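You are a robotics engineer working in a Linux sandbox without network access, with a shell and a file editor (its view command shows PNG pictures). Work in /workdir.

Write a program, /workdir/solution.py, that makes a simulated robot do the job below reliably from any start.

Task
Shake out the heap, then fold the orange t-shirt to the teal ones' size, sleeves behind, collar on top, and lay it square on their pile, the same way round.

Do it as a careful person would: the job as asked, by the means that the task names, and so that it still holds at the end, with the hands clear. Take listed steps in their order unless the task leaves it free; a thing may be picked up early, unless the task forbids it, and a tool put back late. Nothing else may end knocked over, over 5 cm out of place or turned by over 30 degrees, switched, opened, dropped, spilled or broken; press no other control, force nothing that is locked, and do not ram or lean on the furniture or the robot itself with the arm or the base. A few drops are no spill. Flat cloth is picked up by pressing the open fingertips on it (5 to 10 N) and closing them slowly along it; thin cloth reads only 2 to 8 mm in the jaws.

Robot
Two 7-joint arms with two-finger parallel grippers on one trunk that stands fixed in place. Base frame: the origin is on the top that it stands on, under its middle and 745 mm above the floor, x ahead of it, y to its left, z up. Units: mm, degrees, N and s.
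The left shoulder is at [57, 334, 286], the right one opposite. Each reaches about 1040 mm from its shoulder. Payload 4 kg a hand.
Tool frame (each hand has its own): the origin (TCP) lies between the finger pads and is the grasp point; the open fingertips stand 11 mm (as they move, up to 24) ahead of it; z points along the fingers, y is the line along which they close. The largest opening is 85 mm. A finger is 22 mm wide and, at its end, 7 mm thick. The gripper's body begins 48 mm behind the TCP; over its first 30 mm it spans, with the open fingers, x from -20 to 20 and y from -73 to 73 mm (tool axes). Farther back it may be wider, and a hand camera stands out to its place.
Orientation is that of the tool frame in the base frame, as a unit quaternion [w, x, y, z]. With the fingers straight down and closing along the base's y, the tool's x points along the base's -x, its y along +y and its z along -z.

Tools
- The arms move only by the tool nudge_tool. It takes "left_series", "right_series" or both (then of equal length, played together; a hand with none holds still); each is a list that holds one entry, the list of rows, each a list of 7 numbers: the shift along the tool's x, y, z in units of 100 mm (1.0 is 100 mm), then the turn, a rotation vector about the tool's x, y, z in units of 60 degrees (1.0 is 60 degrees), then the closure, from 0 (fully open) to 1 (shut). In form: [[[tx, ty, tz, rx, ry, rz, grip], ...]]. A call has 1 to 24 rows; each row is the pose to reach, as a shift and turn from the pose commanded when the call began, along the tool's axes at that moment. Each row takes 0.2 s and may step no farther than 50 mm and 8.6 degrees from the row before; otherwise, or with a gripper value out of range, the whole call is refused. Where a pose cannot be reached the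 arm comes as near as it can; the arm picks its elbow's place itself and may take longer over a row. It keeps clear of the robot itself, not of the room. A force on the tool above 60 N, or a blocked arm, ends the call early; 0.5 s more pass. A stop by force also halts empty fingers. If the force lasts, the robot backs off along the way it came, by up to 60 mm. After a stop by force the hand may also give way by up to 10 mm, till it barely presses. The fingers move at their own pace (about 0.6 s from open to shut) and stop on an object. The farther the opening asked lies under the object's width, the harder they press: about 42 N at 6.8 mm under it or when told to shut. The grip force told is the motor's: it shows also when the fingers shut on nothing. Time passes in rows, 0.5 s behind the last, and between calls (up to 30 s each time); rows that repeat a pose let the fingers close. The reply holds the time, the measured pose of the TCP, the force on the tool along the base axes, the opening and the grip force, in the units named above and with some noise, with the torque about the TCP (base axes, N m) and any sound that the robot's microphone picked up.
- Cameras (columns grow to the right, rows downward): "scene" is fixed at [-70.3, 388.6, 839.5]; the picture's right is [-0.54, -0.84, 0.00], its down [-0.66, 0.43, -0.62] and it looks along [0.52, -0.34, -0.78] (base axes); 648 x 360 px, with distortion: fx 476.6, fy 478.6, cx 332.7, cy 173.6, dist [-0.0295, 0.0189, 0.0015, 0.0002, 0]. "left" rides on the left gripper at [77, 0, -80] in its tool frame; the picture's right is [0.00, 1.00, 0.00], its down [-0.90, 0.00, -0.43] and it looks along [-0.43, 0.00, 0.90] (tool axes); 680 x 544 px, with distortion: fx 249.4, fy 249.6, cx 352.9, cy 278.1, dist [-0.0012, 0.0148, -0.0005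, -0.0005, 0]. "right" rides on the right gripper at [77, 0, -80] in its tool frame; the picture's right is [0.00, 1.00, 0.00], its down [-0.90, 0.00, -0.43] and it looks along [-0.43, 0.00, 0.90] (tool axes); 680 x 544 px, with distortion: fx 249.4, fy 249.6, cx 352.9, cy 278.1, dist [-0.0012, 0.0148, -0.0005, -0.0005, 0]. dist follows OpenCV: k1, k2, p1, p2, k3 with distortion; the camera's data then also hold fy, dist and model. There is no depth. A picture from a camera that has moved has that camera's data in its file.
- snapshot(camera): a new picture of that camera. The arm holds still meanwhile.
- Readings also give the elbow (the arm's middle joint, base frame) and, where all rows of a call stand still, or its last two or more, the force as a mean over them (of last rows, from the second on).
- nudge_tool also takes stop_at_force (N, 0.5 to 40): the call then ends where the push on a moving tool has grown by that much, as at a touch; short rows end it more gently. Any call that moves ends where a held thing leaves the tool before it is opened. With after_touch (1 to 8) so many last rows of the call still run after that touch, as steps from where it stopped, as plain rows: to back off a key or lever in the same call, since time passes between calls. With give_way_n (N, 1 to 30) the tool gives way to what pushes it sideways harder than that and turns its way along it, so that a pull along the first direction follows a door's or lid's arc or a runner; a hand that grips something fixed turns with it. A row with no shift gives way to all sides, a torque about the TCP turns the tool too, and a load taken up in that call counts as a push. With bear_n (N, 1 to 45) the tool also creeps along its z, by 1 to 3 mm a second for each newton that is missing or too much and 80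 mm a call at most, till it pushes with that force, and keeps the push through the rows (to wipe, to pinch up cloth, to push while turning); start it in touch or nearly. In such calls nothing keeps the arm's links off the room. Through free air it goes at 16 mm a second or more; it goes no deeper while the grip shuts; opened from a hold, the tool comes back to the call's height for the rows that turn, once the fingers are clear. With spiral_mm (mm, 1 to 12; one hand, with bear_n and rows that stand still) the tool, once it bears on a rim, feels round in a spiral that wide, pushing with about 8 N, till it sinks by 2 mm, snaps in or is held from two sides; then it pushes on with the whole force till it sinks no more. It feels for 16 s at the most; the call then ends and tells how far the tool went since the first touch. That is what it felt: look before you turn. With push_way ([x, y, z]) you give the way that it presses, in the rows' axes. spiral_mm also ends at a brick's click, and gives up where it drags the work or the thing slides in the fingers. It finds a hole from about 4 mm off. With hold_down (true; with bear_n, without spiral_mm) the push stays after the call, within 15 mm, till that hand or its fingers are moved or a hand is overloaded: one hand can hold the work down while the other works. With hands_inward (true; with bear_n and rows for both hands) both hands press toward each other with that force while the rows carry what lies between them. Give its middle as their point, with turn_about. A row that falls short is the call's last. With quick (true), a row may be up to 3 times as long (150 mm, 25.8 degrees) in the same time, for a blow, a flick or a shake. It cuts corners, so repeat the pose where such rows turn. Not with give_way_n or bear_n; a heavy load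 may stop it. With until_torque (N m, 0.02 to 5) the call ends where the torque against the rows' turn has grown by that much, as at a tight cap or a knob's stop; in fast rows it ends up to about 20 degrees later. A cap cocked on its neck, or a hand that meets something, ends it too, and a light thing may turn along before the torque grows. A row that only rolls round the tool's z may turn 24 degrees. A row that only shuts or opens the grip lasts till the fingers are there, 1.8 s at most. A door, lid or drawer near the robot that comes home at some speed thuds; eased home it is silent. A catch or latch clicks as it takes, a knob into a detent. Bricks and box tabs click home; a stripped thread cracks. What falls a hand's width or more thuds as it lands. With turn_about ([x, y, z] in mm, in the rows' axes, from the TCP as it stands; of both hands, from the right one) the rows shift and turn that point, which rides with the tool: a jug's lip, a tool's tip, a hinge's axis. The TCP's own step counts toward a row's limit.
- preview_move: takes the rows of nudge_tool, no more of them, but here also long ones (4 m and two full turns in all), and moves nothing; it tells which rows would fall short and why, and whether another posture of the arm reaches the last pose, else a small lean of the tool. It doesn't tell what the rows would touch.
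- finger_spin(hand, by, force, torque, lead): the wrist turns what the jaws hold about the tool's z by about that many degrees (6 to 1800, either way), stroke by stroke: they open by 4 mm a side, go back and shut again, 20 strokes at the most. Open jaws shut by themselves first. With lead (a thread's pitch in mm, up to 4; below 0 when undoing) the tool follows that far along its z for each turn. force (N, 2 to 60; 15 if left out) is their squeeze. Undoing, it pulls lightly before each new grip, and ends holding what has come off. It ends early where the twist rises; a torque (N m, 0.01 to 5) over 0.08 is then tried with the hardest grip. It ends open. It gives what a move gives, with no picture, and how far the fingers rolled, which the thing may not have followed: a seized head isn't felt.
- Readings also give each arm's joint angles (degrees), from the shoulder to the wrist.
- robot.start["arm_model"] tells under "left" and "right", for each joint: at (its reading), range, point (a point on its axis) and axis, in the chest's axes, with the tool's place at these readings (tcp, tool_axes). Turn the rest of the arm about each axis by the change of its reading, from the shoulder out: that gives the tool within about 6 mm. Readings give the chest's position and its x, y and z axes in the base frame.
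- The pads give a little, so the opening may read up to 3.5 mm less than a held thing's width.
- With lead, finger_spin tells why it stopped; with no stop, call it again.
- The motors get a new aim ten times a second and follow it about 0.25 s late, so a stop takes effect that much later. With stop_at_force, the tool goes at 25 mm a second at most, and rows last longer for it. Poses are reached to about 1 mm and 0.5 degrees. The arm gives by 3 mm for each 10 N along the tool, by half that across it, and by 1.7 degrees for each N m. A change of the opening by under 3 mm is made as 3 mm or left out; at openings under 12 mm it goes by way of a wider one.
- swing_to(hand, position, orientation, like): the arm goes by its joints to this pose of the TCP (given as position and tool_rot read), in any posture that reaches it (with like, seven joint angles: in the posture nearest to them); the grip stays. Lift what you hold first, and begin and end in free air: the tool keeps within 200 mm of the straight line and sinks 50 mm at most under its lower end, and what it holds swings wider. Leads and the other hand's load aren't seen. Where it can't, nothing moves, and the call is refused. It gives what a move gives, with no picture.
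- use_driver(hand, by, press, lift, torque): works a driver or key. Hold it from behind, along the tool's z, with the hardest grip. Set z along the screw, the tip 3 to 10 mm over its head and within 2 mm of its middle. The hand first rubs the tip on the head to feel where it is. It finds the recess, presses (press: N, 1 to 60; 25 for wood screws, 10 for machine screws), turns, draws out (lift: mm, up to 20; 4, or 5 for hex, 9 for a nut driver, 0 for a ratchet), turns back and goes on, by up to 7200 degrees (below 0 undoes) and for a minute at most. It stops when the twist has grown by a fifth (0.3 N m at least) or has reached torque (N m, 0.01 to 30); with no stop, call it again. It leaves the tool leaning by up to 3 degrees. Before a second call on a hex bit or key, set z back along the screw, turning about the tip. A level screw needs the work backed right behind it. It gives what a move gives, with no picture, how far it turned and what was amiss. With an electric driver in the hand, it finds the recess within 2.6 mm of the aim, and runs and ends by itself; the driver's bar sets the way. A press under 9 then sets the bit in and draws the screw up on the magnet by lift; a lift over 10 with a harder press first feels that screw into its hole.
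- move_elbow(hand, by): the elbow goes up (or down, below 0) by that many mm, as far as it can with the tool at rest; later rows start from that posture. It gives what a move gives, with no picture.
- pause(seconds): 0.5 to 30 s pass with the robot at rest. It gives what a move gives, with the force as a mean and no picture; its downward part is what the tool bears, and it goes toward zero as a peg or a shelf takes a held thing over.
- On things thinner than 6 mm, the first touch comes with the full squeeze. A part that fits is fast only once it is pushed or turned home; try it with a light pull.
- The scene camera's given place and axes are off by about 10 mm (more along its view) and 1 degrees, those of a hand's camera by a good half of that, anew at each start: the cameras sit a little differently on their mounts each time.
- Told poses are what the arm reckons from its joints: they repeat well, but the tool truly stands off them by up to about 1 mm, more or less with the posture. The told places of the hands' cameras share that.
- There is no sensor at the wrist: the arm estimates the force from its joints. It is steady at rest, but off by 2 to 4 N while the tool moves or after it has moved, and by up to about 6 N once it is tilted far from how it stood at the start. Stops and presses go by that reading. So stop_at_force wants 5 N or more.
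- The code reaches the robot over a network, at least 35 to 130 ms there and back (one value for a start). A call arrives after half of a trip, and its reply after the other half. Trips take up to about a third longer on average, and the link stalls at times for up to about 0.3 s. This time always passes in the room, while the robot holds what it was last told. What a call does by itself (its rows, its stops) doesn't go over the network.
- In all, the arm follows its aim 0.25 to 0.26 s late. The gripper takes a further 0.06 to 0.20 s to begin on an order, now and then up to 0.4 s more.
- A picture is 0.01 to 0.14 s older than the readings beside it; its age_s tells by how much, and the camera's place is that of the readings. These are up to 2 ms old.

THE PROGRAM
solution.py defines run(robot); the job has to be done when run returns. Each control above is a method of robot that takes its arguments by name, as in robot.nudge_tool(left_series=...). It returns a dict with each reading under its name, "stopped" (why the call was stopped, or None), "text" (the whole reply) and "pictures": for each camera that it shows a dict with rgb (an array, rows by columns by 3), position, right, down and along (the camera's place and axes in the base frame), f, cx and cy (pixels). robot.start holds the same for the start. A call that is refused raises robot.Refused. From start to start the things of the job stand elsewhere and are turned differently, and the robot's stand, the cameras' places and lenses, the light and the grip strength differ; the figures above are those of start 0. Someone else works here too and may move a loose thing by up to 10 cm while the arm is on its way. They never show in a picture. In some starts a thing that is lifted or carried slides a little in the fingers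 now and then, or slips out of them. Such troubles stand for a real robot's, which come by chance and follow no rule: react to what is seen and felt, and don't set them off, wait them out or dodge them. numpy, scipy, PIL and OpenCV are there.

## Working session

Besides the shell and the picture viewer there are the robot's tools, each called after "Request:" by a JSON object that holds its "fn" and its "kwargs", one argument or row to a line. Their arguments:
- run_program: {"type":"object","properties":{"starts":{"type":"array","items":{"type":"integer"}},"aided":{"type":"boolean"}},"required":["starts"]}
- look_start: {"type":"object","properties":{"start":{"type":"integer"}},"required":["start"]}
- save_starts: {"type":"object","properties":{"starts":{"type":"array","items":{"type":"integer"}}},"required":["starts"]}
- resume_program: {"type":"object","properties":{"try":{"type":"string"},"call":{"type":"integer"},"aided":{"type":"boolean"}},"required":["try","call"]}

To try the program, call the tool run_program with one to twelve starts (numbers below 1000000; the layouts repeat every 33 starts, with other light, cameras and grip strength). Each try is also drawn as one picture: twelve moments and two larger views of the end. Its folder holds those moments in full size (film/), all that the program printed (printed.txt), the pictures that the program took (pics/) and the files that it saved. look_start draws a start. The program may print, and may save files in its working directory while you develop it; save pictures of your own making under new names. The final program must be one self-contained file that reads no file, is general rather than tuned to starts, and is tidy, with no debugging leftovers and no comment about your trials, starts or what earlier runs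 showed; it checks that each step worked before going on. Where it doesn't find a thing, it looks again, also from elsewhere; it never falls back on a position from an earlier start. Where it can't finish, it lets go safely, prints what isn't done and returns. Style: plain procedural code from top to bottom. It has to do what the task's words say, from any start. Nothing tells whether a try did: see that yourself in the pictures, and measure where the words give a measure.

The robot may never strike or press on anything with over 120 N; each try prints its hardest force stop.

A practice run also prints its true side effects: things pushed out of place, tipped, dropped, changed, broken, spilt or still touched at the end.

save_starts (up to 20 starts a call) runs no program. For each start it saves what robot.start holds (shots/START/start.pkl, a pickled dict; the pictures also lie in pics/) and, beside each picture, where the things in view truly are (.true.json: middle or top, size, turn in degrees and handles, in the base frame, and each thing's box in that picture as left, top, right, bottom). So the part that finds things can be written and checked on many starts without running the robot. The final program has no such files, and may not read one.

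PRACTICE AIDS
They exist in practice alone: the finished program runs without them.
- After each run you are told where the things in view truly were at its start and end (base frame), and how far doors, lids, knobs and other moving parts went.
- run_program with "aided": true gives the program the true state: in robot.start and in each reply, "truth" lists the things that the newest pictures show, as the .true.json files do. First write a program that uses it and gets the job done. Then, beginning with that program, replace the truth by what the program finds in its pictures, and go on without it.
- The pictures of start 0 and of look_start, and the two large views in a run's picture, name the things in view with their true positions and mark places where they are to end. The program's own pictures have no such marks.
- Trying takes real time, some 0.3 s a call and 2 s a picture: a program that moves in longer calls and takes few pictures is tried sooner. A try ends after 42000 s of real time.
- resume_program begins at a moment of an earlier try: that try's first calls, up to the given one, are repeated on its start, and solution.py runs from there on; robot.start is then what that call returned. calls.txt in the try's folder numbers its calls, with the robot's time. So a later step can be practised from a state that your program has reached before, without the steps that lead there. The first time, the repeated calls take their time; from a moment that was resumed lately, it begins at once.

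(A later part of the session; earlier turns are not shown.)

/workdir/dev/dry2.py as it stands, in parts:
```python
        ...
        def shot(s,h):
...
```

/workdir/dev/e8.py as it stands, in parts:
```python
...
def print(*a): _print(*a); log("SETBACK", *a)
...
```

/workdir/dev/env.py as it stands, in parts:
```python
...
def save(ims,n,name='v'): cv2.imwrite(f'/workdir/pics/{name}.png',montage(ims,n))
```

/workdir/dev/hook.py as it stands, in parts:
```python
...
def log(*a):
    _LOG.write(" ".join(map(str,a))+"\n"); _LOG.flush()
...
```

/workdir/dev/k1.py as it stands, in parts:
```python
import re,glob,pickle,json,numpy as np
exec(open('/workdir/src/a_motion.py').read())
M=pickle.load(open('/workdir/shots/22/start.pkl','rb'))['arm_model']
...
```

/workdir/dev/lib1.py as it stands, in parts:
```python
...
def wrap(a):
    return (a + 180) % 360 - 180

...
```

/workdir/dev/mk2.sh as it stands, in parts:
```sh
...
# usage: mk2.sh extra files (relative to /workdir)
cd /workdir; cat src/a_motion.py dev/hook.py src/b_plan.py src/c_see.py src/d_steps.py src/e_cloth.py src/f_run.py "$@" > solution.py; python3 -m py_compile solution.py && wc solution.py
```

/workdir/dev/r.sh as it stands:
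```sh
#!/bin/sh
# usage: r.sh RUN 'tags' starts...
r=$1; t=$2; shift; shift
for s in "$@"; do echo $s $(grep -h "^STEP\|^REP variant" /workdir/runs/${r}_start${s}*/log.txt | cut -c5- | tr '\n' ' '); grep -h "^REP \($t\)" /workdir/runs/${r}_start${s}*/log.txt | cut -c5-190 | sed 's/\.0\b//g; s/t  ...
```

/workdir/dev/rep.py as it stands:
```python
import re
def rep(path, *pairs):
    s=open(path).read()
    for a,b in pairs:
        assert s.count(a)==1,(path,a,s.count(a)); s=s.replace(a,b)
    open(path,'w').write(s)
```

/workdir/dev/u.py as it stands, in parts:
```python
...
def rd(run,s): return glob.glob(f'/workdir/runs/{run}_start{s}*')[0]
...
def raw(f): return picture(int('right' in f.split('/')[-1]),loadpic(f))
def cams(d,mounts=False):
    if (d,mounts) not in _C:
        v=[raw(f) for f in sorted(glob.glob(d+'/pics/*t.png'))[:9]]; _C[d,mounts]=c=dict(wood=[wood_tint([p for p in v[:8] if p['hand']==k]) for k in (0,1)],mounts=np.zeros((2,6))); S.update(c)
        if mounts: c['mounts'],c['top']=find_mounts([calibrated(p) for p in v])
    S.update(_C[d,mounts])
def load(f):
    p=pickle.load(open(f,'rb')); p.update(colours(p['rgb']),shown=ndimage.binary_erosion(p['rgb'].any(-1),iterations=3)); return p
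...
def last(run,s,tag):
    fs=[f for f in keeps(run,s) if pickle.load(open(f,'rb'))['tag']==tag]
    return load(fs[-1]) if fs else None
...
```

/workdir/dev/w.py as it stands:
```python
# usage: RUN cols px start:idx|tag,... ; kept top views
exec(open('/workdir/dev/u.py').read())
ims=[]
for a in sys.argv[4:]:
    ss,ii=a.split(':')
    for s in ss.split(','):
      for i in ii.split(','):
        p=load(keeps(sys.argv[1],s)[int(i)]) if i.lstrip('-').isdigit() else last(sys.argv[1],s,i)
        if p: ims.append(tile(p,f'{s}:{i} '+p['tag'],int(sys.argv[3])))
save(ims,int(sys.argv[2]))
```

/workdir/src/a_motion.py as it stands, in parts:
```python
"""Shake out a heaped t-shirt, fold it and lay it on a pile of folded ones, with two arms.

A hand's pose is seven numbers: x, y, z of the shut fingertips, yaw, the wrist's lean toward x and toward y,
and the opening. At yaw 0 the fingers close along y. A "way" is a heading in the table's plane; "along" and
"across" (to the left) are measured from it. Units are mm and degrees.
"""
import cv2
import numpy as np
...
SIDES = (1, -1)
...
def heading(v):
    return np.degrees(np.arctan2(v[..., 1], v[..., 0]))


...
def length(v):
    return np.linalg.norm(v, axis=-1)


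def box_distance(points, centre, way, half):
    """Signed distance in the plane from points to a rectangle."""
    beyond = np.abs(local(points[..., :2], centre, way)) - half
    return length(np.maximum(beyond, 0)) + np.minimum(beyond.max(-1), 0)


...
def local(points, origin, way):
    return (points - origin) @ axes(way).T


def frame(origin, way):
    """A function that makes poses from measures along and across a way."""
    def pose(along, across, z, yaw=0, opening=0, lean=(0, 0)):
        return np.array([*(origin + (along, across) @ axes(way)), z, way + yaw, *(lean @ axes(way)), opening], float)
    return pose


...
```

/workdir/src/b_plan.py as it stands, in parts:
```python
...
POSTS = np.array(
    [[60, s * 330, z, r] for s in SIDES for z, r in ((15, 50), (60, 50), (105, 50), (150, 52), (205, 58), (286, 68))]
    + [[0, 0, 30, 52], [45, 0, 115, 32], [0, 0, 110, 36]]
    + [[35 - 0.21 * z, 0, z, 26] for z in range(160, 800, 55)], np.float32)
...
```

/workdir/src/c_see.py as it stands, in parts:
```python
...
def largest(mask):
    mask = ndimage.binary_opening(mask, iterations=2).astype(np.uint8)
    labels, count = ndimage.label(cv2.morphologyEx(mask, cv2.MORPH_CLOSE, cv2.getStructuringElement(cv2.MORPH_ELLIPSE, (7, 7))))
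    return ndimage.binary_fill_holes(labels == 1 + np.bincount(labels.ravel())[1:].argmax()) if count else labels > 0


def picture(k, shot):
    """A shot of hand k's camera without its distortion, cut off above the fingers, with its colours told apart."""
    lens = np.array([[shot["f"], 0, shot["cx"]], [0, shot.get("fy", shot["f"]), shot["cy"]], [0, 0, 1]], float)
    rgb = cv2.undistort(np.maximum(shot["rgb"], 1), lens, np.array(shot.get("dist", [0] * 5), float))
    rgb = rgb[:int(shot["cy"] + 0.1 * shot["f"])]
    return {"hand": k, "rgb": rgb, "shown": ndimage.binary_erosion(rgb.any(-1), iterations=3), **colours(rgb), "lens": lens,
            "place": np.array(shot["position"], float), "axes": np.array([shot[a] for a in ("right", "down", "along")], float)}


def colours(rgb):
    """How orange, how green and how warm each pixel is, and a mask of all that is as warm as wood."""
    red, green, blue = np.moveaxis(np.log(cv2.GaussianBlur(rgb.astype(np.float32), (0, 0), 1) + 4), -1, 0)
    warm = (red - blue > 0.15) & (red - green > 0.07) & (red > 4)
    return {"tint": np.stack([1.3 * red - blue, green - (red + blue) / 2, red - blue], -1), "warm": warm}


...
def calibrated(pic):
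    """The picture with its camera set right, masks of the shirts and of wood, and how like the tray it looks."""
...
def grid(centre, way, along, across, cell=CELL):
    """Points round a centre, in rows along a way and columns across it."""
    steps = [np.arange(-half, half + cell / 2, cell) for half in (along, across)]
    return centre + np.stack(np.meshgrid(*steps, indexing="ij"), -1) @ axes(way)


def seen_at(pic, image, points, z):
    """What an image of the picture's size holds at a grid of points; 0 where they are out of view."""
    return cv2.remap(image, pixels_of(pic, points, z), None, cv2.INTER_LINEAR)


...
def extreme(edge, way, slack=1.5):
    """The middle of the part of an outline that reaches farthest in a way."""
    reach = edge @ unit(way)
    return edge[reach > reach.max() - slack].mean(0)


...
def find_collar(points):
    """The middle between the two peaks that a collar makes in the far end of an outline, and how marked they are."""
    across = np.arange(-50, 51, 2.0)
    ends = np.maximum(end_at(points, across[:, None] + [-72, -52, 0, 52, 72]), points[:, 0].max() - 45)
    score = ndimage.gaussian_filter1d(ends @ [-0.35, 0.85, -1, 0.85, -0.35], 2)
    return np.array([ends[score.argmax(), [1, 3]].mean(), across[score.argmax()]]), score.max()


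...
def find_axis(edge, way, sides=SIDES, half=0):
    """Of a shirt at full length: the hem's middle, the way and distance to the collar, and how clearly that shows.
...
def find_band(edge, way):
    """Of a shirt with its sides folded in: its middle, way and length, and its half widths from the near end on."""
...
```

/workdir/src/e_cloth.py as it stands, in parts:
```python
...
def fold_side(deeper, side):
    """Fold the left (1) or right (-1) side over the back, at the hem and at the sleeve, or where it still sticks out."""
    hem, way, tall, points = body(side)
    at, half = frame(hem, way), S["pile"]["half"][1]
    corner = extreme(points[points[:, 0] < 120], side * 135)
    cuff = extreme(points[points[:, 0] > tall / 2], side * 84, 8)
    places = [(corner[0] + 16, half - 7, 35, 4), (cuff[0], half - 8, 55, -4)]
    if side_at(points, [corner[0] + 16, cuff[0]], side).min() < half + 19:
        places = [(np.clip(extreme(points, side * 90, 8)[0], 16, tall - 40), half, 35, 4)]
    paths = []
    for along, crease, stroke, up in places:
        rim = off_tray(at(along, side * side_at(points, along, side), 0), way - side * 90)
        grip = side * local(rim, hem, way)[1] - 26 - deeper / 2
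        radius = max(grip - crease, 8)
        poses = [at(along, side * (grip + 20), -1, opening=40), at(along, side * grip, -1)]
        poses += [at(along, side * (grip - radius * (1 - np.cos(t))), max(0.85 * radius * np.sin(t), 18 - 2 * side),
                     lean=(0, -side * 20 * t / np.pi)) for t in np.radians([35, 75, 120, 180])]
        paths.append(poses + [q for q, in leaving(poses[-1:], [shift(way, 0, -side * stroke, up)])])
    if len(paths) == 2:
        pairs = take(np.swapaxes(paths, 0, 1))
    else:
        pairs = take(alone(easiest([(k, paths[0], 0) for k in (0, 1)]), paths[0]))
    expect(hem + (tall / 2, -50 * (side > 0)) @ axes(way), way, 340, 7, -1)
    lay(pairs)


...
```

Request:
{"fn": "run_program", "kwargs": {
  "starts": [331,334,336,339,341,343,344,346,349,351,330,352]
}}

```text
start 331: the program ran to its end; ended at 245 s after 141 calls; force stops 0; side effects: none; picture: runs/029_start331/film.png
truly, at the start (base frame, mm): orange t-shirt middle [367.0, -41.0, 31.0], its own corners (two of the hem, then the upper outer ends) [[400.0, -36.0, 8.0], [376.0, -25.0, 1.0], [326.0, 54.0, 1.0], [374.0, -144.0, 2.0]], the middle of its top edge [320.0, -50.0, 2.0], 21% lying open; folded teal t-shirt middle [352.0, 251.0, 36.0], turned 97.0 degrees; folded teal t-shirt middle [350.0, 256.0, 15.0], turned 94.0 degrees; linen tray middle [353.0, 257.0, 6.0], turned 95.0 degrees
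truly, at the end (base frame, mm): orange t-shirt middle [359.0, 254.0, 60.0], its own corners (two of the hem, then the upper outer ends) [[279.0, 197.0, 50.0], [256.0, 303.0, 60.0], [329.0, 220.0, 66.0], [293.0, 273.0, 68.0]], the middle of its top edge [241.0, 255.0, 48.0], 29% lying open; folded teal t-shirt middle [352.0, 251.0, 36.0], turned 97.0 degrees; folded teal t-shirt middle [350.0, 256.0, 15.0], turned 94.0 degrees; linen tray middle [353.0, 257.0, 6.0], turned 95.0 degrees
truly, parts that move: balcony door left sash slides from 0 (shut) to 600 (open) mm: 0 at the start, 0 to 0 on the way, 0 at the end

start 334: the program ran to its end; ended at 314 s after 172 calls; force stops 0; side effects: none; picture: runs/029_start334/film.png
truly, at the start (base frame, mm): orange t-shirt middle [237.0, -49.0, 31.0], its own corners (two of the hem, then the upper outer ends) [[268.0, -62.0, 8.0], [254.0, -39.0, 1.0], [253.0, 54.0, 1.0], [189.0, -140.0, 2.0]], the middle of its top edge [194.0, -31.0, 2.0], 21% lying open; folded teal t-shirt middle [450.0, 133.0, 36.0], turned 35.0 degrees; folded teal t-shirt middle [461.0, 140.0, 15.0], turned 32.0 degrees; linen tray middle [455.0, 135.0, 6.0], turned 33.0 degrees
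truly, at the end (base frame, mm): orange t-shirt middle [458.0, 125.0, 62.0], its own corners (two of the hem, then the upper outer ends) [[380.0, 167.0, 53.0], [467.0, 225.0, 53.0], [420.0, 131.0, 74.0], [455.0, 171.0, 52.0]], the middle of its top edge [398.0, 226.0, 48.0], 29% lying open; folded teal t-shirt middle [449.0, 133.0, 36.0], turned 35.0 degrees; folded teal t-shirt middle [460.0, 140.0, 15.0], turned 32.0 degrees; linen tray middle [454.0, 135.0, 6.0], turned 33.0 degrees
truly, parts that move: balcony door left sash slides from 0 (shut) to 600 (open) mm: 0 at the start, 0 to 0 on the way, 0 at the end

start 336: the program ran to its end; ended at 236 s after 132 calls; force stops 0; side effects: none; picture: runs/029_start336/film.png
truly, at the start (base frame, mm): orange t-shirt middle [373.0, -40.0, 31.0], its own corners (two of the hem, then the upper outer ends) [[406.0, -32.0, 8.0], [381.0, -23.0, 1.0], [323.0, 51.0, 1.0], [391.0, -142.0, 2.0]], the middle of its top edge [328.0, -53.0, 2.0], 21% lying open; folded teal t-shirt middle [368.0, 299.0, 36.0], turned 68.0 degrees; folded teal t-shirt middle [374.0, 302.0, 15.0], turned 65.0 degrees; linen tray middle [371.0, 303.0, 6.0], turned 67.0 degrees
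truly, at the end (base frame, mm): orange t-shirt middle [382.0, 293.0, 61.0], its own corners (two of the hem, then the upper outer ends) [[294.0, 273.0, 49.0], [329.0, 370.0, 58.0], [353.0, 266.0, 65.0], [330.0, 312.0, 60.0]], the middle of its top edge [262.0, 337.0, 48.0], 29% lying open; folded teal t-shirt middle [368.0, 299.0, 36.0], turned 68.0 degrees; folded teal t-shirt middle [374.0, 302.0, 15.0], turned 65.0 degrees; linen tray middle [371.0, 303.0, 6.0], turned 67.0 degrees
truly, parts that move: balcony door left sash slides from 0 (shut) to 600 (open) mm: 0 at the start, 0 to 0 on the way, 0 at the end

start 339: the program ran to its end; ended at 232 s after 126 calls; force stops 0; side effects: none; picture: runs/029_start339/film.png
truly, at the start (base frame, mm): orange t-shirt middle [252.0, 31.0, 31.0], its own corners (two of the hem, then the upper outer ends) [[285.0, 37.0, 8.0], [261.0, 48.0, 1.0], [207.0, 124.0, 1.0], [265.0, -72.0, 2.0]], the middle of its top edge [207.0, 20.0, 2.0], 21% lying open; folded teal t-shirt middle [316.0, 309.0, 36.0], turned 98.0 degrees; folded teal t-shirt middle [314.0, 313.0, 15.0], turned 95.0 degrees; linen tray middle [316.0, 314.0, 6.0], turned 96.0 degrees
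truly, at the end (base frame, mm): orange t-shirt middle [327.0, 310.0, 62.0], its own corners (two of the hem, then the upper outer ends) [[256.0, 272.0, 58.0], [269.0, 370.0, 56.0], [291.0, 254.0, 73.0], [276.0, 339.0, 55.0]], the middle of its top edge [198.0, 291.0, 48.0], 28% lying open; folded teal t-shirt middle [316.0, 309.0, 36.0], turned 98.0 degrees; folded teal t-shirt middle [314.0, 313.0, 15.0], turned 95.0 degrees; linen tray middle [316.0, 314.0, 6.0], turned 96.0 degrees
truly, parts that move: balcony door left sash slides from 0 (shut) to 600 (open) mm: 0 at the start, 0 to 0 on the way, 0 at the end

start 341: the program ran to its end; ended at 294 s after 172 calls; force stops 0; side effects: none; picture: runs/029_start341/film.png
truly, at the start (base frame, mm): orange t-shirt middle [268.0, -88.0, 31.0], its own corners (two of the hem, then the upper outer ends) [[291.0, -112.0, 8.0], [287.0, -86.0, 1.0], [324.0, 0.0, 1.0], [187.0, -152.0, 2.0]], the middle of its top edge [235.0, -54.0, 2.0], 22% lying open; folded teal t-shirt middle [542.0, 69.0, 36.0], turned 64.0 degrees; folded teal t-shirt middle [544.0, 74.0, 15.0], turned 61.0 degrees; linen tray middle [545.0, 73.0, 6.0], turned 63.0 degrees
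truly, at the end (base frame, mm): orange t-shirt middle [555.0, 69.0, 61.0], its own corners (two of the hem, then the upper outer ends) [[471.0, 72.0, 50.0], [501.0, 143.0, 51.0], [542.0, 49.0, 57.0], [558.0, 113.0, 56.0]], the middle of its top edge [448.0, 116.0, 49.0], 26% lying open; folded teal t-shirt middle [542.0, 69.0, 36.0], turned 64.0 degrees; folded teal t-shirt middle [544.0, 74.0, 15.0], turned 61.0 degrees; linen tray middle [546.0, 73.0, 6.0], turned 63.0 degrees

start 343: the program ran to its end; ended at 229 s after 125 calls; force stops 0; side effects: none; picture: runs/029_start343/film.png
truly, at the start (base frame, mm): orange t-shirt middle [385.0, 89.0, 31.0], its own corners (two of the hem, then the upper outer ends) [[409.0, 113.0, 8.0], [383.0, 108.0, 1.0], [296.0, 144.0, 1.0], [450.0, 9.0, 2.0]], the middle of its top edge [352.0, 56.0, 2.0], 21% lying open; folded teal t-shirt middle [360.0, 405.0, 36.0], turned 70.0 degrees; folded teal t-shirt middle [365.0, 409.0, 15.0], turned 67.0 degrees; linen tray middle [363.0, 409.0, 6.0], turned 69.0 degrees; balcony door left sash middle [262.0, -541.0, 362.0], slid to 0.0 (shut 0.0, open 600.0)
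truly, at the end (base frame, mm): orange t-shirt middle [371.0, 401.0, 63.0], its own corners (two of the hem, then the upper outer ends) [[294.0, 396.0, 48.0], [324.0, 481.0, 55.0], [376.0, 396.0, 72.0], [319.0, 425.0, 70.0]], the middle of its top edge [259.0, 442.0, 48.0], 26% lying open; folded teal t-shirt middle [360.0, 405.0, 36.0], turned 70.0 degrees; folded teal t-shirt middle [365.0, 409.0, 15.0], turned 67.0 degrees; linen tray middle [363.0, 409.0, 6.0], turned 69.0 degrees; balcony door left sash middle [262.0, -541.0, 362.0], slid to 0.0 (shut 0.0, open 600.0)
truly, parts that move: balcony door left sash slides from 0 (shut) to 600 (open) mm: 0 at the start, 0 to 0 on the way, 0 at the end

start 344: the program ran to its end; ended at 227 s after 133 calls; force stops 0; side effects: none; picture: runs/029_start344/film.png
truly, at the start (base frame, mm): orange t-shirt middle [360.0, -17.0, 31.0], its own corners (two of the hem, then the upper outer ends) [[390.0, -2.0, 8.0], [363.0, 1.0, 1.0], [290.0, 59.0, 1.0], [402.0, -112.0, 2.0]], the middle of its top edge [319.0, -41.0, 2.0], 21% lying open; folded teal t-shirt middle [436.0, 309.0, 36.0], turned 96.0 degrees; folded teal t-shirt middle [434.0, 314.0, 15.0], turned 94.0 degrees; linen tray middle [437.0, 314.0, 6.0], turned 95.0 degrees; balcony door left sash middle [262.0, -591.0, 362.0], slid to 0.0 (shut 0.0, open 600.0)
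truly, at the end (base frame, mm): orange t-shirt middle [451.0, 306.0, 61.0], its own corners (two of the hem, then the upper outer ends) [[380.0, 259.0, 52.0], [368.0, 339.0, 48.0], [439.0, 261.0, 70.0], [397.0, 308.0, 64.0]], the middle of its top edge [326.0, 298.0, 48.0], 28% lying open; folded teal t-shirt middle [436.0, 309.0, 36.0], turned 96.0 degrees; folded teal t-shirt middle [434.0, 314.0, 15.0], turned 94.0 degrees; linen tray middle [437.0, 314.0, 6.0], turned 95.0 degrees
truly, parts that move: balcony door left sash slides from 0 (shut) to 600 (open) mm: 0 at the start, 0 to 0 on the way, 0 at the end

start 346: the program ran to its end; ended at 239 s after 127 calls; force stops 0; side effects: none; picture: runs/029_start346/film.png
truly, at the start (base frame, mm): orange t-shirt middle [283.0, -30.0, 31.0], its own corners (two of the hem, then the upper outer ends) [[313.0, -14.0, 8.0], [286.0, -11.0, 1.0], [213.0, 48.0, 1.0], [324.0, -125.0, 2.0]], the middle of its top edge [242.0, -53.0, 2.0], 21% lying open; folded teal t-shirt middle [317.0, 281.0, 36.0], turned 90.0 degrees; folded teal t-shirt middle [318.0, 290.0, 15.0], turned 87.0 degrees; linen tray middle [318.0, 286.0, 6.0], turned 89.0 degrees; balcony door left sash middle [212.0, -641.0, 362.0], slid to 0.0 (shut 0.0, open 600.0)
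truly, at the end (base frame, mm): orange t-shirt middle [333.0, 279.0, 62.0], its own corners (two of the hem, then the upper outer ends) [[264.0, 225.0, 48.0], [260.0, 326.0, 49.0], [307.0, 253.0, 64.0], [287.0, 293.0, 55.0]], the middle of its top edge [206.0, 286.0, 48.0], 28% lying open; folded teal t-shirt middle [317.0, 281.0, 36.0], turned 90.0 degrees; folded teal t-shirt middle [318.0, 290.0, 15.0], turned 87.0 degrees; linen tray middle [318.0, 286.0, 6.0], turned 89.0 degrees
truly, parts that move: balcony door left sash slides from 0 (shut) to 600 (open) mm: 0 at the start, 0 to 0 on the way, 0 at the end

start 349: the program ran to its end; ended at 245 s after 135 calls; force stops 0; side effects: none; picture: runs/029_start349/film.png
truly, at the start (base frame, mm): orange t-shirt middle [358.0, -44.0, 31.0], its own corners (two of the hem, then the upper outer ends) [[391.0, -41.0, 8.0], [368.0, -28.0, 1.0], [322.0, 54.0, 1.0], [359.0, -148.0, 2.0]], the middle of its top edge [311.0, -50.0, 2.0], 21% lying open; folded teal t-shirt middle [369.0, 293.0, 36.0], turned 113.0 degrees; folded teal t-shirt middle [367.0, 300.0, 15.0], turned 110.0 degrees; linen tray middle [368.0, 298.0, 6.0], turned 111.0 degrees
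truly, at the end (base frame, mm): orange t-shirt middle [391.0, 301.0, 60.0], its own corners (two of the hem, then the upper outer ends) [[326.0, 212.0, 48.0], [287.0, 340.0, 56.0], [362.0, 251.0, 65.0], [342.0, 331.0, 54.0]], the middle of its top edge [288.0, 237.0, 48.0], 28% lying open; folded teal t-shirt middle [369.0, 293.0, 36.0], turned 113.0 degrees; folded teal t-shirt middle [367.0, 300.0, 15.0], turned 110.0 degrees; linen tray middle [368.0, 298.0, 6.0], turned 111.0 degrees
truly, parts that move: balcony door left sash slides from 0 (shut) to 600 (open) mm: 0 at the start, 0 to 0 on the way, 0 at the end

start 351: the program ran to its end; ended at 240 s after 132 calls; force stops 0; side effects: none; picture: runs/029_start351/film.png
truly, at the start (base frame, mm): orange t-shirt middle [456.0, -146.0, 31.0], its own corners (two of the hem, then the upper outer ends) [[489.0, -139.0, 8.0], [465.0, -129.0, 1.0], [410.0, -53.0, 1.0], [470.0, -249.0, 2.0]], the middle of its top edge [411.0, -157.0, 2.0], 21% lying open; folded teal t-shirt middle [546.0, 201.0, 36.0], turned 105.0 degrees; folded teal t-shirt middle [544.0, 203.0, 15.0], turned 103.0 degrees; linen tray middle [546.0, 206.0, 6.0], turned 104.0 degrees; balcony door left sash middle [361.0, -691.0, 362.0], slid to 0.0 (shut 0.0, open 600.0)
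truly, at the end (base frame, mm): orange t-shirt middle [557.0, 203.0, 61.0], its own corners (two of the hem, then the upper outer ends) [[481.0, 136.0, 56.0], [463.0, 225.0, 58.0], [503.0, 162.0, 75.0], [540.0, 219.0, 57.0]], the middle of its top edge [451.0, 162.0, 48.0], 27% lying open; folded teal t-shirt middle [546.0, 201.0, 36.0], turned 105.0 degrees; folded teal t-shirt middle [544.0, 203.0, 15.0], turned 103.0 degrees; linen tray middle [546.0, 206.0, 6.0], turned 104.0 degrees
truly, parts that move: balcony door left sash slides from 0 (shut) to 600 (open) mm: 0 at the start, 0 to 0 on the way, 0 at the end

start 330: the program ran to its end; ended at 361 s after 206 calls; force stops 0; side effects: none; picture: runs/029_start330/film.png
truly, at the start (base frame, mm): orange t-shirt middle [182.0, 73.0, 31.0], its own corners (two of the hem, then the upper outer ends) [[212.0, 56.0, 8.0], [200.0, 80.0, 1.0], [209.0, 173.0, 1.0], [125.0, -13.0, 2.0]], the middle of its top edge [141.0, 95.0, 2.0], 21% lying open; folded teal t-shirt middle [468.0, 211.0, 36.0], turned 71.0 degrees; folded teal t-shirt middle [474.0, 220.0, 15.0], turned 69.0 degrees; linen tray middle [471.0, 215.0, 6.0], turned 70.0 degrees
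truly, at the end (base frame, mm): orange t-shirt middle [482.0, 204.0, 61.0], its own corners (two of the hem, then the upper outer ends) [[381.0, 184.0, 57.0], [429.0, 288.0, 50.0], [402.0, 200.0, 70.0], [467.0, 243.0, 59.0]], the middle of its top edge [363.0, 223.0, 48.0], 28% lying open; folded teal t-shirt middle [469.0, 211.0, 36.0], turned 71.0 degrees; folded teal t-shirt middle [475.0, 220.0, 15.0], turned 69.0 degrees; linen tray middle [471.0, 215.0, 6.0], turned 70.0 degrees

start 352: the program ran to its end; ended at 293 s after 176 calls; force stops 0; side effects: none; picture: runs/029_start352/film.png
truly, at the start (base frame, mm): orange t-shirt middle [159.0, -158.0, 31.0], its own corners (two of the hem, then the upper outer ends) [[191.0, -168.0, 8.0], [175.0, -147.0, 1.0], [165.0, -54.0, 1.0], [119.0, -254.0, 2.0]], the middle of its top edge [113.0, -145.0, 2.0], 22% lying open; folded teal t-shirt middle [371.0, 1.0, 36.0], turned 40.0 degrees; folded teal t-shirt middle [382.0, 9.0, 15.0], turned 37.0 degrees; linen tray middle [376.0, 3.0, 6.0], turned 39.0 degrees
truly, at the end (base frame, mm): orange t-shirt middle [381.0, -10.0, 64.0], its own corners (two of the hem, then the upper outer ends) [[301.0, 26.0, 55.0], [369.0, 63.0, 68.0], [405.0, -11.0, 66.0], [373.0, -29.0, 52.0]], the middle of its top edge [289.0, 71.0, 48.0], 25% lying open; folded teal t-shirt middle [369.0, 3.0, 36.0], turned 39.0 degrees; folded teal t-shirt middle [380.0, 11.0, 15.0], turned 37.0 degrees; linen tray middle [374.0, 5.0, 6.0], turned 38.0 degrees
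```

```bash
cd /workdir; sh dev/r.sh 029 'pile\|pat' 331 334 336 339 341 343 344 346 349 351 330 352; python3 dev/w.py 029 6 260 331,334,336,339,341,343,344,346,349,351,330,352:-1
```

```text
331 shake flat left right half pile pat
pile 226 [194,208,194,185,180] beyond [[-8,5],[11,12]] 0.7 T T collar [112,-14] pat 231 [191,202,190,186,179] beyond [[-7,9],[8,9]] 1 T T collar [112,-14] 
334 tray shake flat left right half pile tray
pile 233 [195,207,197,191,188] beyond [[-0,3],[10,8]] -1.3 T T collar [116,-4] 
336 shake flat left right half pile
pile 242 [173,199,191,182,180] beyond [[0,9],[8,5]] -0.5 T T collar [119,4] 
339 shake flat left right half pile
pile 240 [181,186,186,180,177] beyond [[-5,12],[1,4]] 0.8 T T collar [119,-2] 
341 tray shake flat left right half pile tray
pile 233 [167,186,179,173,173] beyond [[-2,3],[4,-4]] -1.9 T T collar [112,8] 
343 shake flat left right half pile
pile 230 [168,188,175,172,167] beyond [[-2,2],[-6,6]] 4.2 T T collar [112,-10] 
344 shake flat left right half pile
pile 235 [172,185,181,182,177] beyond [[-0,6],[-7,8]] 0.8 T T collar [117,-6] 
346 shake flat left right half pile
pile 236 [178,190,185,180,178] beyond [[-3,8],[-1,4]] 1.6 T T collar [118,-8] 
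349 shake flat left right half pile pat
pile 230 [185,206,195,183,181] beyond [[7,-6],[8,12]] 1.3 T T collar [113,16] pat 231 [182,200,192,184,181] beyond [[7,-5],[4,10]] 1 T T collar [111,16] 
351 shake flat left right half pile
pile 228 [185,194,187,179,172] beyond [[-3,1],[1,10]] 2.3 T T collar [112,4] 
330 tray shake flat flat left right half pile pat pat tray
pile 231 [182,197,193,179,167] beyond [[5,1],[4,14]] 4.2 T T collar [113,10] pat 231 [180,197,193,179,168] beyond [[6,0],[4,13]] 4 T T collar [113,10] pat 230 [179,193,190,178,167] beyond [[5,-1],[3,10]] 3.5 T T collar [113,12] 
352 tray shake flat left right half pile tray
pile 224 [151,169,175,167,166] beyond [[4,2],[-7,-5]] 7.2 T T collar [111,6] 
```

View /workdir/pics/v.png

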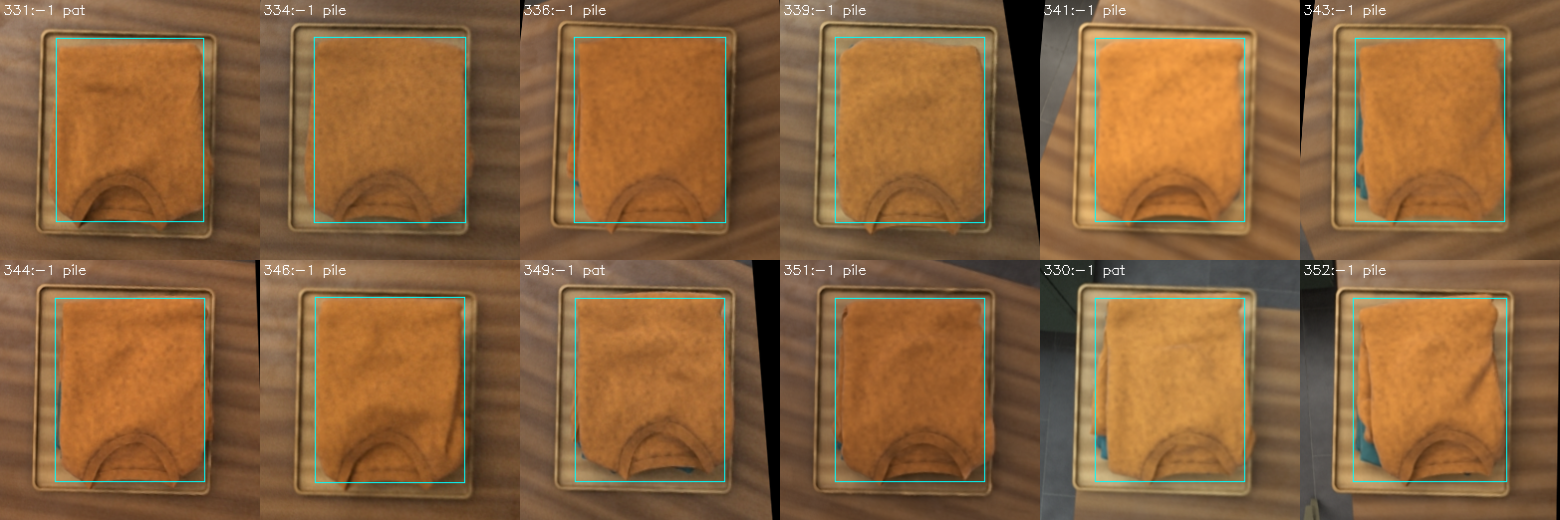

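```bash
cd /workdir && cat > dev/k2.py <<'E'
# usage: RUN.. ; strip shape vs. result on the pile
exec(open('/workdir/dev/u.py').read())
rows=[]
for run in sys.argv[1:]:
  for d in sorted(glob.glob(f'/workdir/runs/{run}_start*')):
    K={}
    for f in sorted(glob.glob(d+'/keep*.pkl')):
        p=pickle.load(open(f,'rb'))
        if p['tag']!='pile' or 'pile' not in K: K[p['tag']]=p
    if not all(t in K for t in('flat','left','right','half','pile')): continue
    e=K['right']['shirt']; c,w,t,h=find_band(e['edge'],e['way']); col=find_collar(local(e['edge'],c,w))[0][1]
    f=K['flat']['shirt']; hem,wf,tf,_=find_axis(f['edge'],f['way']); l=K['left']['shirt']; pl=local(l['edge'],hem,wf); pr=local(e['edge'],hem,wf)
    e2=K['half']['shirt']; c2,w2,t2,h2=find_band(e2['edge'],e2['way'])
    e3,P=K['pile']['shirt'],K['pile']['pile']; c3,w3,t3,h3=find_band(e3['edge'],e3['way']); col3=-find_collar(local(e3['edge'],P['centre'],P['way']+180))[0][1]
    fp=local(f['edge'],hem,wf); cuffs=[extreme(fp[fp[:,0]>tf/2],s*84,8) for s in SIDES]
    rows.append([int(d.split('start')[1][:3]),col,h.sum(0)[0],h.sum(0)[4],h.sum(0)[7],wrap(w2-w),h2.sum(0)[-2]-h.sum(0)[7],*np.abs(np.array(cuffs)[:,1]),*np.array(cuffs)[:,0],wrap(w3-P['way']),col3,h3.sum(0).max(),h3.sum(0)[-1]])
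R=np.array(rows); nm='start col whem wmid wsl dhalf grow cuffL cuffR aL aR ANG COL WMAX WFOLD'.split(); print(*nm)
for r in R[np.argsort(R[:,12])][list(range(9))+[-3,-2,-1]]: print(*np.round(r).astype(int))
print('mean',*np.round(R.mean(0),1)); print('sd',*np.round(R.std(0),1))
for j in (11,12,13,14): print(nm[j],*['%s %.2f'%(nm[i],np.corrcoef(R[:,i],R[:,j])[0,1]) for i in range(1,11)])
np.save('/tmp/R.npy',R)
E
python3 dev/k2.py 018 020 024 029
```

```text
start col whem wmid wsl dhalf grow cuffL cuffR aL aR ANG COL WMAX WFOLD
285 -4 159 174 177 -1 6 208 205 325 331 2 -24 203 181
330 -10 172 162 154 -1 21 213 221 300 297 4 -24 197 167
349 -16 172 180 177 1 0 226 225 331 332 1 -22 206 181
302 0 166 162 161 2 6 206 218 301 312 9 -20 180 162
312 -10 172 160 158 1 19 207 197 283 326 0 -18 188 170
352 -12 170 160 148 0 28 197 196 291 282 7 -18 175 166
264 -10 160 170 165 -2 0 210 193 313 349 3 -16 187 170
246 -6 182 189 171 3 13 222 203 301 322 1 -16 203 191
351 -6 176 170 162 -1 9 206 213 335 293 2 -14 194 172
289 2 173 179 181 0 -1 206 205 313 345 3 12 187 180
272 18 168 166 161 1 11 216 182 292 305 1 14 180 170
331 0 162 171 174 -2 8 214 192 329 321 1 16 208 180
mean 298.0 -4.1 167.7 172.0 169.4 -0.2 8.1 213.7 199.5 308.8 325.8 1.4 -4.4 194.4 176.8
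sd 35.7 7.0 5.5 6.8 9.3 1.8 8.5 10.4 12.0 15.0 17.3 2.4 10.7 9.3 7.0
ANG col -0.20 whem -0.01 wmid -0.33 wsl -0.23 dhalf -0.19 grow 0.16 cuffL -0.14 cuffR 0.00 aL -0.10 aR -0.28
COL col 0.52 whem -0.12 wmid 0.17 wsl 0.29 dhalf 0.04 grow -0.28 cuffL 0.02 cuffR -0.16 aL 0.15 aR 0.25
WMAX col -0.28 whem 0.16 wmid 0.55 wsl 0.42 dhalf 0.13 grow -0.09 cuffL 0.15 cuffR 0.04 aL 0.18 aR 0.23
WFOLD col -0.14 whem 0.10 wmid 0.83 wsl 0.69 dhalf 0.18 grow -0.29 cuffL 0.11 cuffR -0.04 aL 0.15 aR 0.34
```

```bash
cd /workdir && python3 - <<'E'
exec(open('/workdir/dev/rep.py').read())
rep('src/e_cloth.py',('(cuff[0], half - 8, 55, -4)','(cuff[0], half - 7.5 - 3.5 * side, 55, -4)'))
E
cat > dev/h1.py <<'E'
# usage: RUN starts ; height map of the shirt on the pile by plane sweep over the last pictures
exec(open('/workdir/dev/u.py').read())
ims=[]
for s in sys.argv[2:]:
    d=rd(sys.argv[1],s); cams(d,True); fs=sorted(glob.glob(d+'/pics/*t.png')); p=last(sys.argv[1],s,'pile'); P=p['pile']
    V=[calibrated(raw(f)) for f in fs[-4:]]; i=int(np.argmin([length(v['place']-p['place']) for v in V])); a=V[i]
    b=max(V[i+1:i+3],key=lambda v:length(v['place']-a['place'])); pts=grid(P['centre'],P['way'],130,110,1); zs=np.arange(36,110,1.5); sc=[]
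    for z in zs:
        g=[seen_at(v,np.log(np.float32(v['rgb']).sum(-1)+9),pts,z) for v in(a,b)]; g=[cv2.GaussianBlur(x,(0,0),1.3)-cv2.GaussianBlur(x,(0,0),5) for x in g]
        m=lambda x:cv2.GaussianBlur(x,(0,0),11); sc.append(m(g[0]*g[1])/np.sqrt(m(g[0]**2)*m(g[1]**2)+1e-12))
    H=zs[np.argmax(sc,0)]-47; Q=np.max(sc,0); print(s,'base %.0f'%length(a['place']-b['place']))
    for r in range(220,30,-45): print('  ',*['%3.0f'%H[r,c] if Q[r,c]>.45 else '  .' for c in range(180,30,-28)])
E
python3 dev/h1.py 029 334 341 352 349 331
```

```text
334 base 278
     .   .   .   .   .   .
     .   .   .   .  34  28
     .   .   .   .  42  40
     .   .   .   .   .   .
     .   .   .   .   .   .
341 base 281
     .   .  13  24  26  32
    25  25  25  25  26   .
     .   .   .   .   .   .
     .   .   .   .   .   .
     .   .   .   .   .   .
352 base 257
     .  19   .   .   .   .
    18  24   .   .   .   .
    19  34   .   .   .   .
    19  34   .   .   .   .
    18   .   .   .   .   .
349 base 251
     .   .   .   .   .   .
     .   .   .   .   .   .
     .   .   .   .   .   .
     .   .   .   .   .   .
     .   .   .   .   .   .
331 base 255
     .   .   .   .   .   .
     .   .   .   .   .   .
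     .   .   .   .   .   .
     .   .   .   .   .   .
     .   .   .   .   .   .
```

```bash
cd /workdir && python3 - <<'E'
exec(open('/workdir/dev/u.py').read())
ims=[]
for run,s in (('029',334),('029',341),('029',352),('029',330),('024',328),('024',314),('024',305),('024',322)):
    f=sorted(glob.glob(rd(run,s)+'/pics/*t.png'))[-2]; im=cv2.imread(f); m=(im[...,2].astype(int)>1.9*im[...,0]+15)&(im[...,2]>1.3*im[...,1]); m=largest(m); y,x=np.nonzero(m); cx,cy=int(np.clip(x.mean(),190,490)),int(np.clip(y.mean()+10,120,420))
    im=im[cy-120:cy+120,cx-190:cx+190].copy(); cv2.putText(im,str(s),(3,14),0,.5,(255,255,255)); ims.append(im)
cv2.imwrite('pics/v.png',np.vstack([np.hstack(ims[:4]),np.hstack(ims[4:])]))
E
```

```text
(no output)
```

View /workdir/pics/v.png

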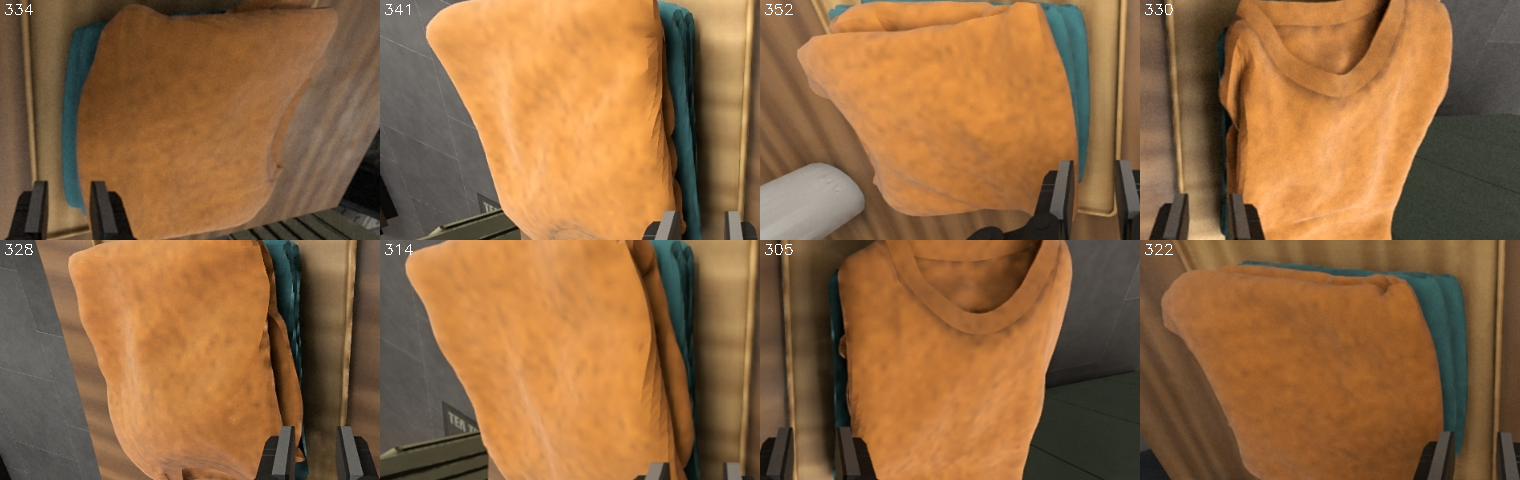

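```bash
cd /workdir && cat > dev/mk.sh <<'E'
#!/bin/sh
# clean build
cd /workdir; python3 - <<'P'
import glob
open('solution.py','w').write('\n\n\n'.join(open(f).read().strip('\n') for f in sorted(glob.glob('src/*.py')))+'\n')
P
python3 -m py_compile solution.py && wc solution.py
E
sh dev/mk.sh; python3 -m pyflakes solution.py 2>&1 | head; awk 'length>125{print FILENAME":"FNR": "length}' src/*.py | wc -l; awk 'length>125{print FILENAME":"FNR": "$0}' src/*.py; python3 - <<'E'
import ast,re
s=open('/workdir/solution.py').read(); t=ast.parse(s)
names=[n.name for n in t.body if isinstance(n,(ast.FunctionDef,ast.ClassDef))]+[x.id for n in t.body if isinstance(n,ast.Assign) for x in ast.walk(n.targets[0]) if isinstance(x,ast.Name)]
print('unused',[n for n in names if len(re.findall(r'\b'+n+r'\b',s))<2], 'dups',[n for n in set(names) if names.count(n)>1])
for f in t.body:
    if isinstance(f,ast.FunctionDef):
        st={x.id for x in ast.walk(f) if isinstance(x,ast.Name) and isinstance(x.ctx,ast.Store)}|{a.arg for a in f.args.args}; ld={x.id for x in ast.walk(f) if isinstance(x,ast.Name) and isinstance(x.ctx,ast.Load)}
        if st-ld-{'_'} or st&set(names): print(f.name,'unused',st-ld-{'_'},'shadows',st&set(names))
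E
```

```text
 1394  8828 64584 solution.py
python3.13: No module named pyflakes
5
src/b_plan.py:235:             clear = box_distance(POSTS[:13], centre, way, half).min() > 100 and box_distance(heap, centre, way, half).min() > 30
src/c_see.py:9:     labels, count = ndimage.label(cv2.morphologyEx(mask, cv2.MORPH_CLOSE, cv2.getStructuringElement(cv2.MORPH_ELLIPSE, (7, 7))))
src/c_see.py:19:             "place": np.array(shot["position"], float), "axes": np.array([shot[a] for a in ("right", "down", "along")], float)}
src/c_see.py:32:     return np.median(np.vstack([seen_at(p, p["tint"], plan, 0)[seen_at(p, np.uint8(p["warm"]), plan, 0) > 0] for p in pics]), 0)
src/e_cloth.py:178:     at, side = frame(caught, heading(edge[length(edge - caught) < 50].mean(0) - caught)), round((heading(centre - caught) - way) / 90)
unused [] dups []
subdivide unused set() shadows {'shift'}
arm unused set() shadows {'links'}
arm_strain unused set() shadows {'body'}
relax unused set() shadows {'between'}
find_room unused set() shadows {'pinch', 'body'}
flat_room unused set() shadows {'body'}
spread_room unused set() shadows {'body'}
wood_tint unused set() shadows {'plan'}
match_features unused set() shadows {'plan'}
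outline unused set() shadows {'run'}
find_table unused set() shadows {'plan'}
spot unused set() shadows {'plan'}
```

```bash
cd /workdir && python3 - <<'E'
exec(open('/workdir/dev/rep.py').read())
import re
def within(path,func,old,new):
    s=open(path).read(); a=s.index('def '+func+'('); m=re.search(r'\n\n\n',s[a:]); b=a+m.start() if m else len(s)
    body=s[a:b]; parts=re.split(r'(""".*?""")',body,flags=re.S)
    out=''.join(p if p.startswith('"""') else re.sub(r'(?<![\w."])'+old+r'\b(?!\()',new,p) for p in parts); assert out!=body,(func,old)
    open(path,'w').write(s[:a]+out+s[b:])
within('src/a_motion.py','subdivide','shift','far')
within('src/b_plan.py','arm','links','limbs'); within('src/b_plan.py','arm_strain','body','palm'); within('src/b_plan.py','relax','between','fine')
within('src/b_plan.py','find_room','pinch','gripped')
for f in ('find_room','flat_room','spread_room'): within('src/b_plan.py',f,'body','trunk')
for f in ('wood_tint','match_features','find_table'): within('src/c_see.py',f,'plan','chart')
within('src/d_steps.py','spot','plan','chart'); within('src/c_see.py','outline','run','walked')
rep('src/b_plan.py',('''            clear = box_distance(POSTS[:13], centre, way, half).min() > 100 and box_distance(heap, centre, way, half).min() > 30
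            if clear and jut.max() < 48 and 30 < far < 280 and (centre - home) @ (home - heap.mean(0)) > 0:
''','''            to_robot, to_heap = (box_distance(points, centre, way, half).min() for points in (POSTS[:13], heap))
            away = (centre - home) @ (home - heap.mean(0)) > 0
            if away and to_robot > 100 and to_heap > 30 and jut.max() < 48 and 30 < far < 280:
'''))
rep('src/c_see.py',('''    labels, count = ndimage.label(cv2.morphologyEx(mask, cv2.MORPH_CLOSE, cv2.getStructuringElement(cv2.MORPH_ELLIPSE, (7, 7))))
''','''    disc = cv2.getStructuringElement(cv2.MORPH_ELLIPSE, (7, 7))
    labels, count = ndimage.label(cv2.morphologyEx(mask, cv2.MORPH_CLOSE, disc))
'''),('''    return {"hand": k, "rgb": rgb, "shown": ndimage.binary_erosion(rgb.any(-1), iterations=3), **colours(rgb), "lens": lens,
            "place": np.array(shot["position"], float), "axes": np.array([shot[a] for a in ("right", "down", "along")], float)}
''','''    return {"hand": k, "rgb": rgb, "shown": ndimage.binary_erosion(rgb.any(-1), iterations=3), **colours(rgb),
            "lens": lens, "place": np.array(shot["position"], float),
            "axes": np.array([shot[a] for a in ("right", "down", "along")], float)}
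'''),('''    return np.median(np.vstack([seen_at(p, p["tint"], chart, 0)[seen_at(p, np.uint8(p["warm"]), chart, 0) > 0] for p in pics]), 0)
''','''    tints = [seen_at(p, p["tint"], chart, 0)[seen_at(p, np.uint8(p["warm"]), chart, 0) > 0] for p in pics]
    return np.median(np.vstack(tints), 0)
'''))
rep('src/e_cloth.py',('''    at, side = frame(caught, heading(edge[length(edge - caught) < 50].mean(0) - caught)), round((heading(centre - caught) - way) / 90)
''','''    at = frame(caught, heading(edge[length(edge - caught) < 50].mean(0) - caught))
    side = round((heading(centre - caught) - way) / 90)
'''))
rep('src/a_motion.py',('''"""Shake out a heaped t-shirt, fold it and lay it on a pile of folded ones, with two arms.

''','''"""Shake out a heaped t-shirt, fold it and lay it on a pile of folded ones, with two arms.

The table, the pile, its tray and the heap are found with the hand cameras. Where the tray is in the way it is slid
aside, and put back at the end. The shirt is shaken out by its sleeves, laid face down by its hem, folded in at both
sides and then in half, and drawn onto the pile with its front up. It is looked at after every step.

'''))
E
diff <(cat old/029/*.py) <(cat src/*.py) | grep '^>' | cut -c1-135; awk 'length>125{print FILENAME":"FNR}' src/*.py; grep -n "rounds\|layout\|start [0-9]" src/*.py
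```

```text
> The table, the pile, its tray and the heap are found with the hand cameras. Where the tray is in the way it is slid
> aside, and put back at the end. The shirt is shaken out by its sleeves, laid face down by its hem, folded in at both
> sides and then in half, and drawn onto the pile with its front up. It is looked at after every step.
> 
>         far = max(length(behind(a, TIP) - behind(b, TIP)) for a, b in zip(pair, path[-1]))
>         rows = int(np.ceil(max(1, far / step, turn / (20 if step > 49 else 8.3))))
>     limbs = [upper + fore * t for t in (235, 160, 85)] + [upper * t for t in (1, 0.8, 0.6, 0.4, 0.2)]
>     return np.concatenate([hand, SHOULDERS[k] + np.stack(limbs, -2)], -2).astype(np.float32), joints, y
>     palm = balls[..., 2:9, :]
>     strain += over(RADII[2:9] + 5 - palm[..., 2]).sum(-1)
>         strain += over(RADII[2:9] - np.maximum(distance_to("pile", palm) - 4, palm[..., 2] - S["pile"]["top"] - 8)).sum(-1)
>     fine = np.concatenate(np.linspace(q[:, :-1], q[:, 1:], 4)[1:], 1)
>     (a, strain_a, unease_a), (b, strain_b, unease_b) = (arm_strain(k, fine[:, :, k], margin - 6) for k in (0, 1))
> def find_room(trunk, sleeves, pinches, passes, trays):
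>     weights, half = np.r_[np.ones(len(trunk)), [0.4] * len(sleeves)], S["tray"]["half"]
>     cloth, pinches, passes = np.array(trunk + sleeves), np.array(pinches), np.array(pinches + passes)
>     middle = (np.max(trunk, 0) + np.min(trunk, 0)) / 2
>             cost += 10 * over(62 - box_distance(spots[:, 0], post, way, np.ptp(trunk, axis=0) / 2))
>         near, gripped = (box_distance(points, centre, way, half) for points in (c, p))
>         cost += (0.1 * over(70 - gripped) + 2 * over(40 - gripped)).sum(1)
>     trunk = [(a, b) for a in np.linspace(0, 345, 8) for b in (-158, 0, 158)] + mirrored([(0, 70), (378, 120), (412, 60)])
>     return find_room(trunk, mirrored([(255, 200), (335, 200)]), mirrored([(15, 148), (305, 195), (8, 70)]), passes, trays)
>     trunk = [(a, b) for a in np.linspace(0, -305, 5) for b in (-165, 0, 165)]
>     return find_room(trunk, mirrored([path[-1] + (-35, 35)]), mirrored([(15, 110), (-25, 190)]), passes, trays)
>             to_robot, to_heap = (box_distance(points, centre, way, half).min() for points in (POSTS[:13], heap))
>             away = (centre - home) @ (home - heap.mean(0)) > 0
>             if away and to_robot > 100 and to_heap > 30 and jut.max() < 48 and 30 < far < 280:
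>     disc = cv2.getStructuringElement(cv2.MORPH_ELLIPSE, (7, 7))
>     labels, count = ndimage.label(cv2.morphologyEx(mask, cv2.MORPH_CLOSE, disc))
>     return {"hand": k, "rgb": rgb, "shown": ndimage.binary_erosion(rgb.any(-1), iterations=3), **colours(rgb),
>             "lens": lens, "place": np.array(shot["position"], float),
>             "axes": np.array([shot[a] for a in ("right", "down", "along")], float)}
>     chart = grid(np.array([220, 0]), 0, 160, 300, 5)
>     tints = [seen_at(p, p["tint"], chart, 0)[seen_at(p, np.uint8(p["warm"]), chart, 0) > 0] for p in pics]
>     return np.median(np.vstack(tints), 0)
>     chart, finder, found = grid(np.array([400, 50]), 0, 450, 600, 1.5), cv2.SIFT_create(900, contrastThreshold=0.008), []
>         inside = cv2.erode(seen_at(pic, pic["shown"].astype(np.uint8), chart, 0), np.ones((15, 15)))
>         points, looks = finder.detectAndCompute(seen_at(pic, grey, chart, 0), inside)
>         spots = chart[0, 0] + np.array([p.pt[::-1] for p in points]).reshape(-1, 2) * 1.5
>     walked = np.r_[0, length(np.diff(edge, axis=0)).cumsum()]
>     return np.stack([np.interp(np.arange(0, walked[-1], CELL), walked, c) for c in edge.T], -1)
>     chart = grid(np.zeros(2), 0, 1100, 1100, 5)
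>     votes = sum(seen_at(p, np.float32(np.where(p["teal"] | p["wood"], 1.5, -1) * p["shown"]), chart, 0) for p in pics)
>     chart = grid(np.array([300, 0]), 0, 700, 800, 10)
>     votes = sum(seen_at(p, np.float32(p[colour] - 0.4 * p["shown"]), chart, 20) for p in pics)
>     found = largest((votes > 0.3) & (past_edges(chart).max(-1) < 0))
>     return chart[found].mean(0) if found.any() else None
>     at = frame(caught, heading(edge[length(edge - caught) < 50].mean(0) - caught))
>     side = round((heading(centre - caught) - way) / 90)
>     places = [(corner[0] + 16, half - 7, 35, 4), (cuff[0], half - 7.5 - 3.5 * side, 55, -4)]
```

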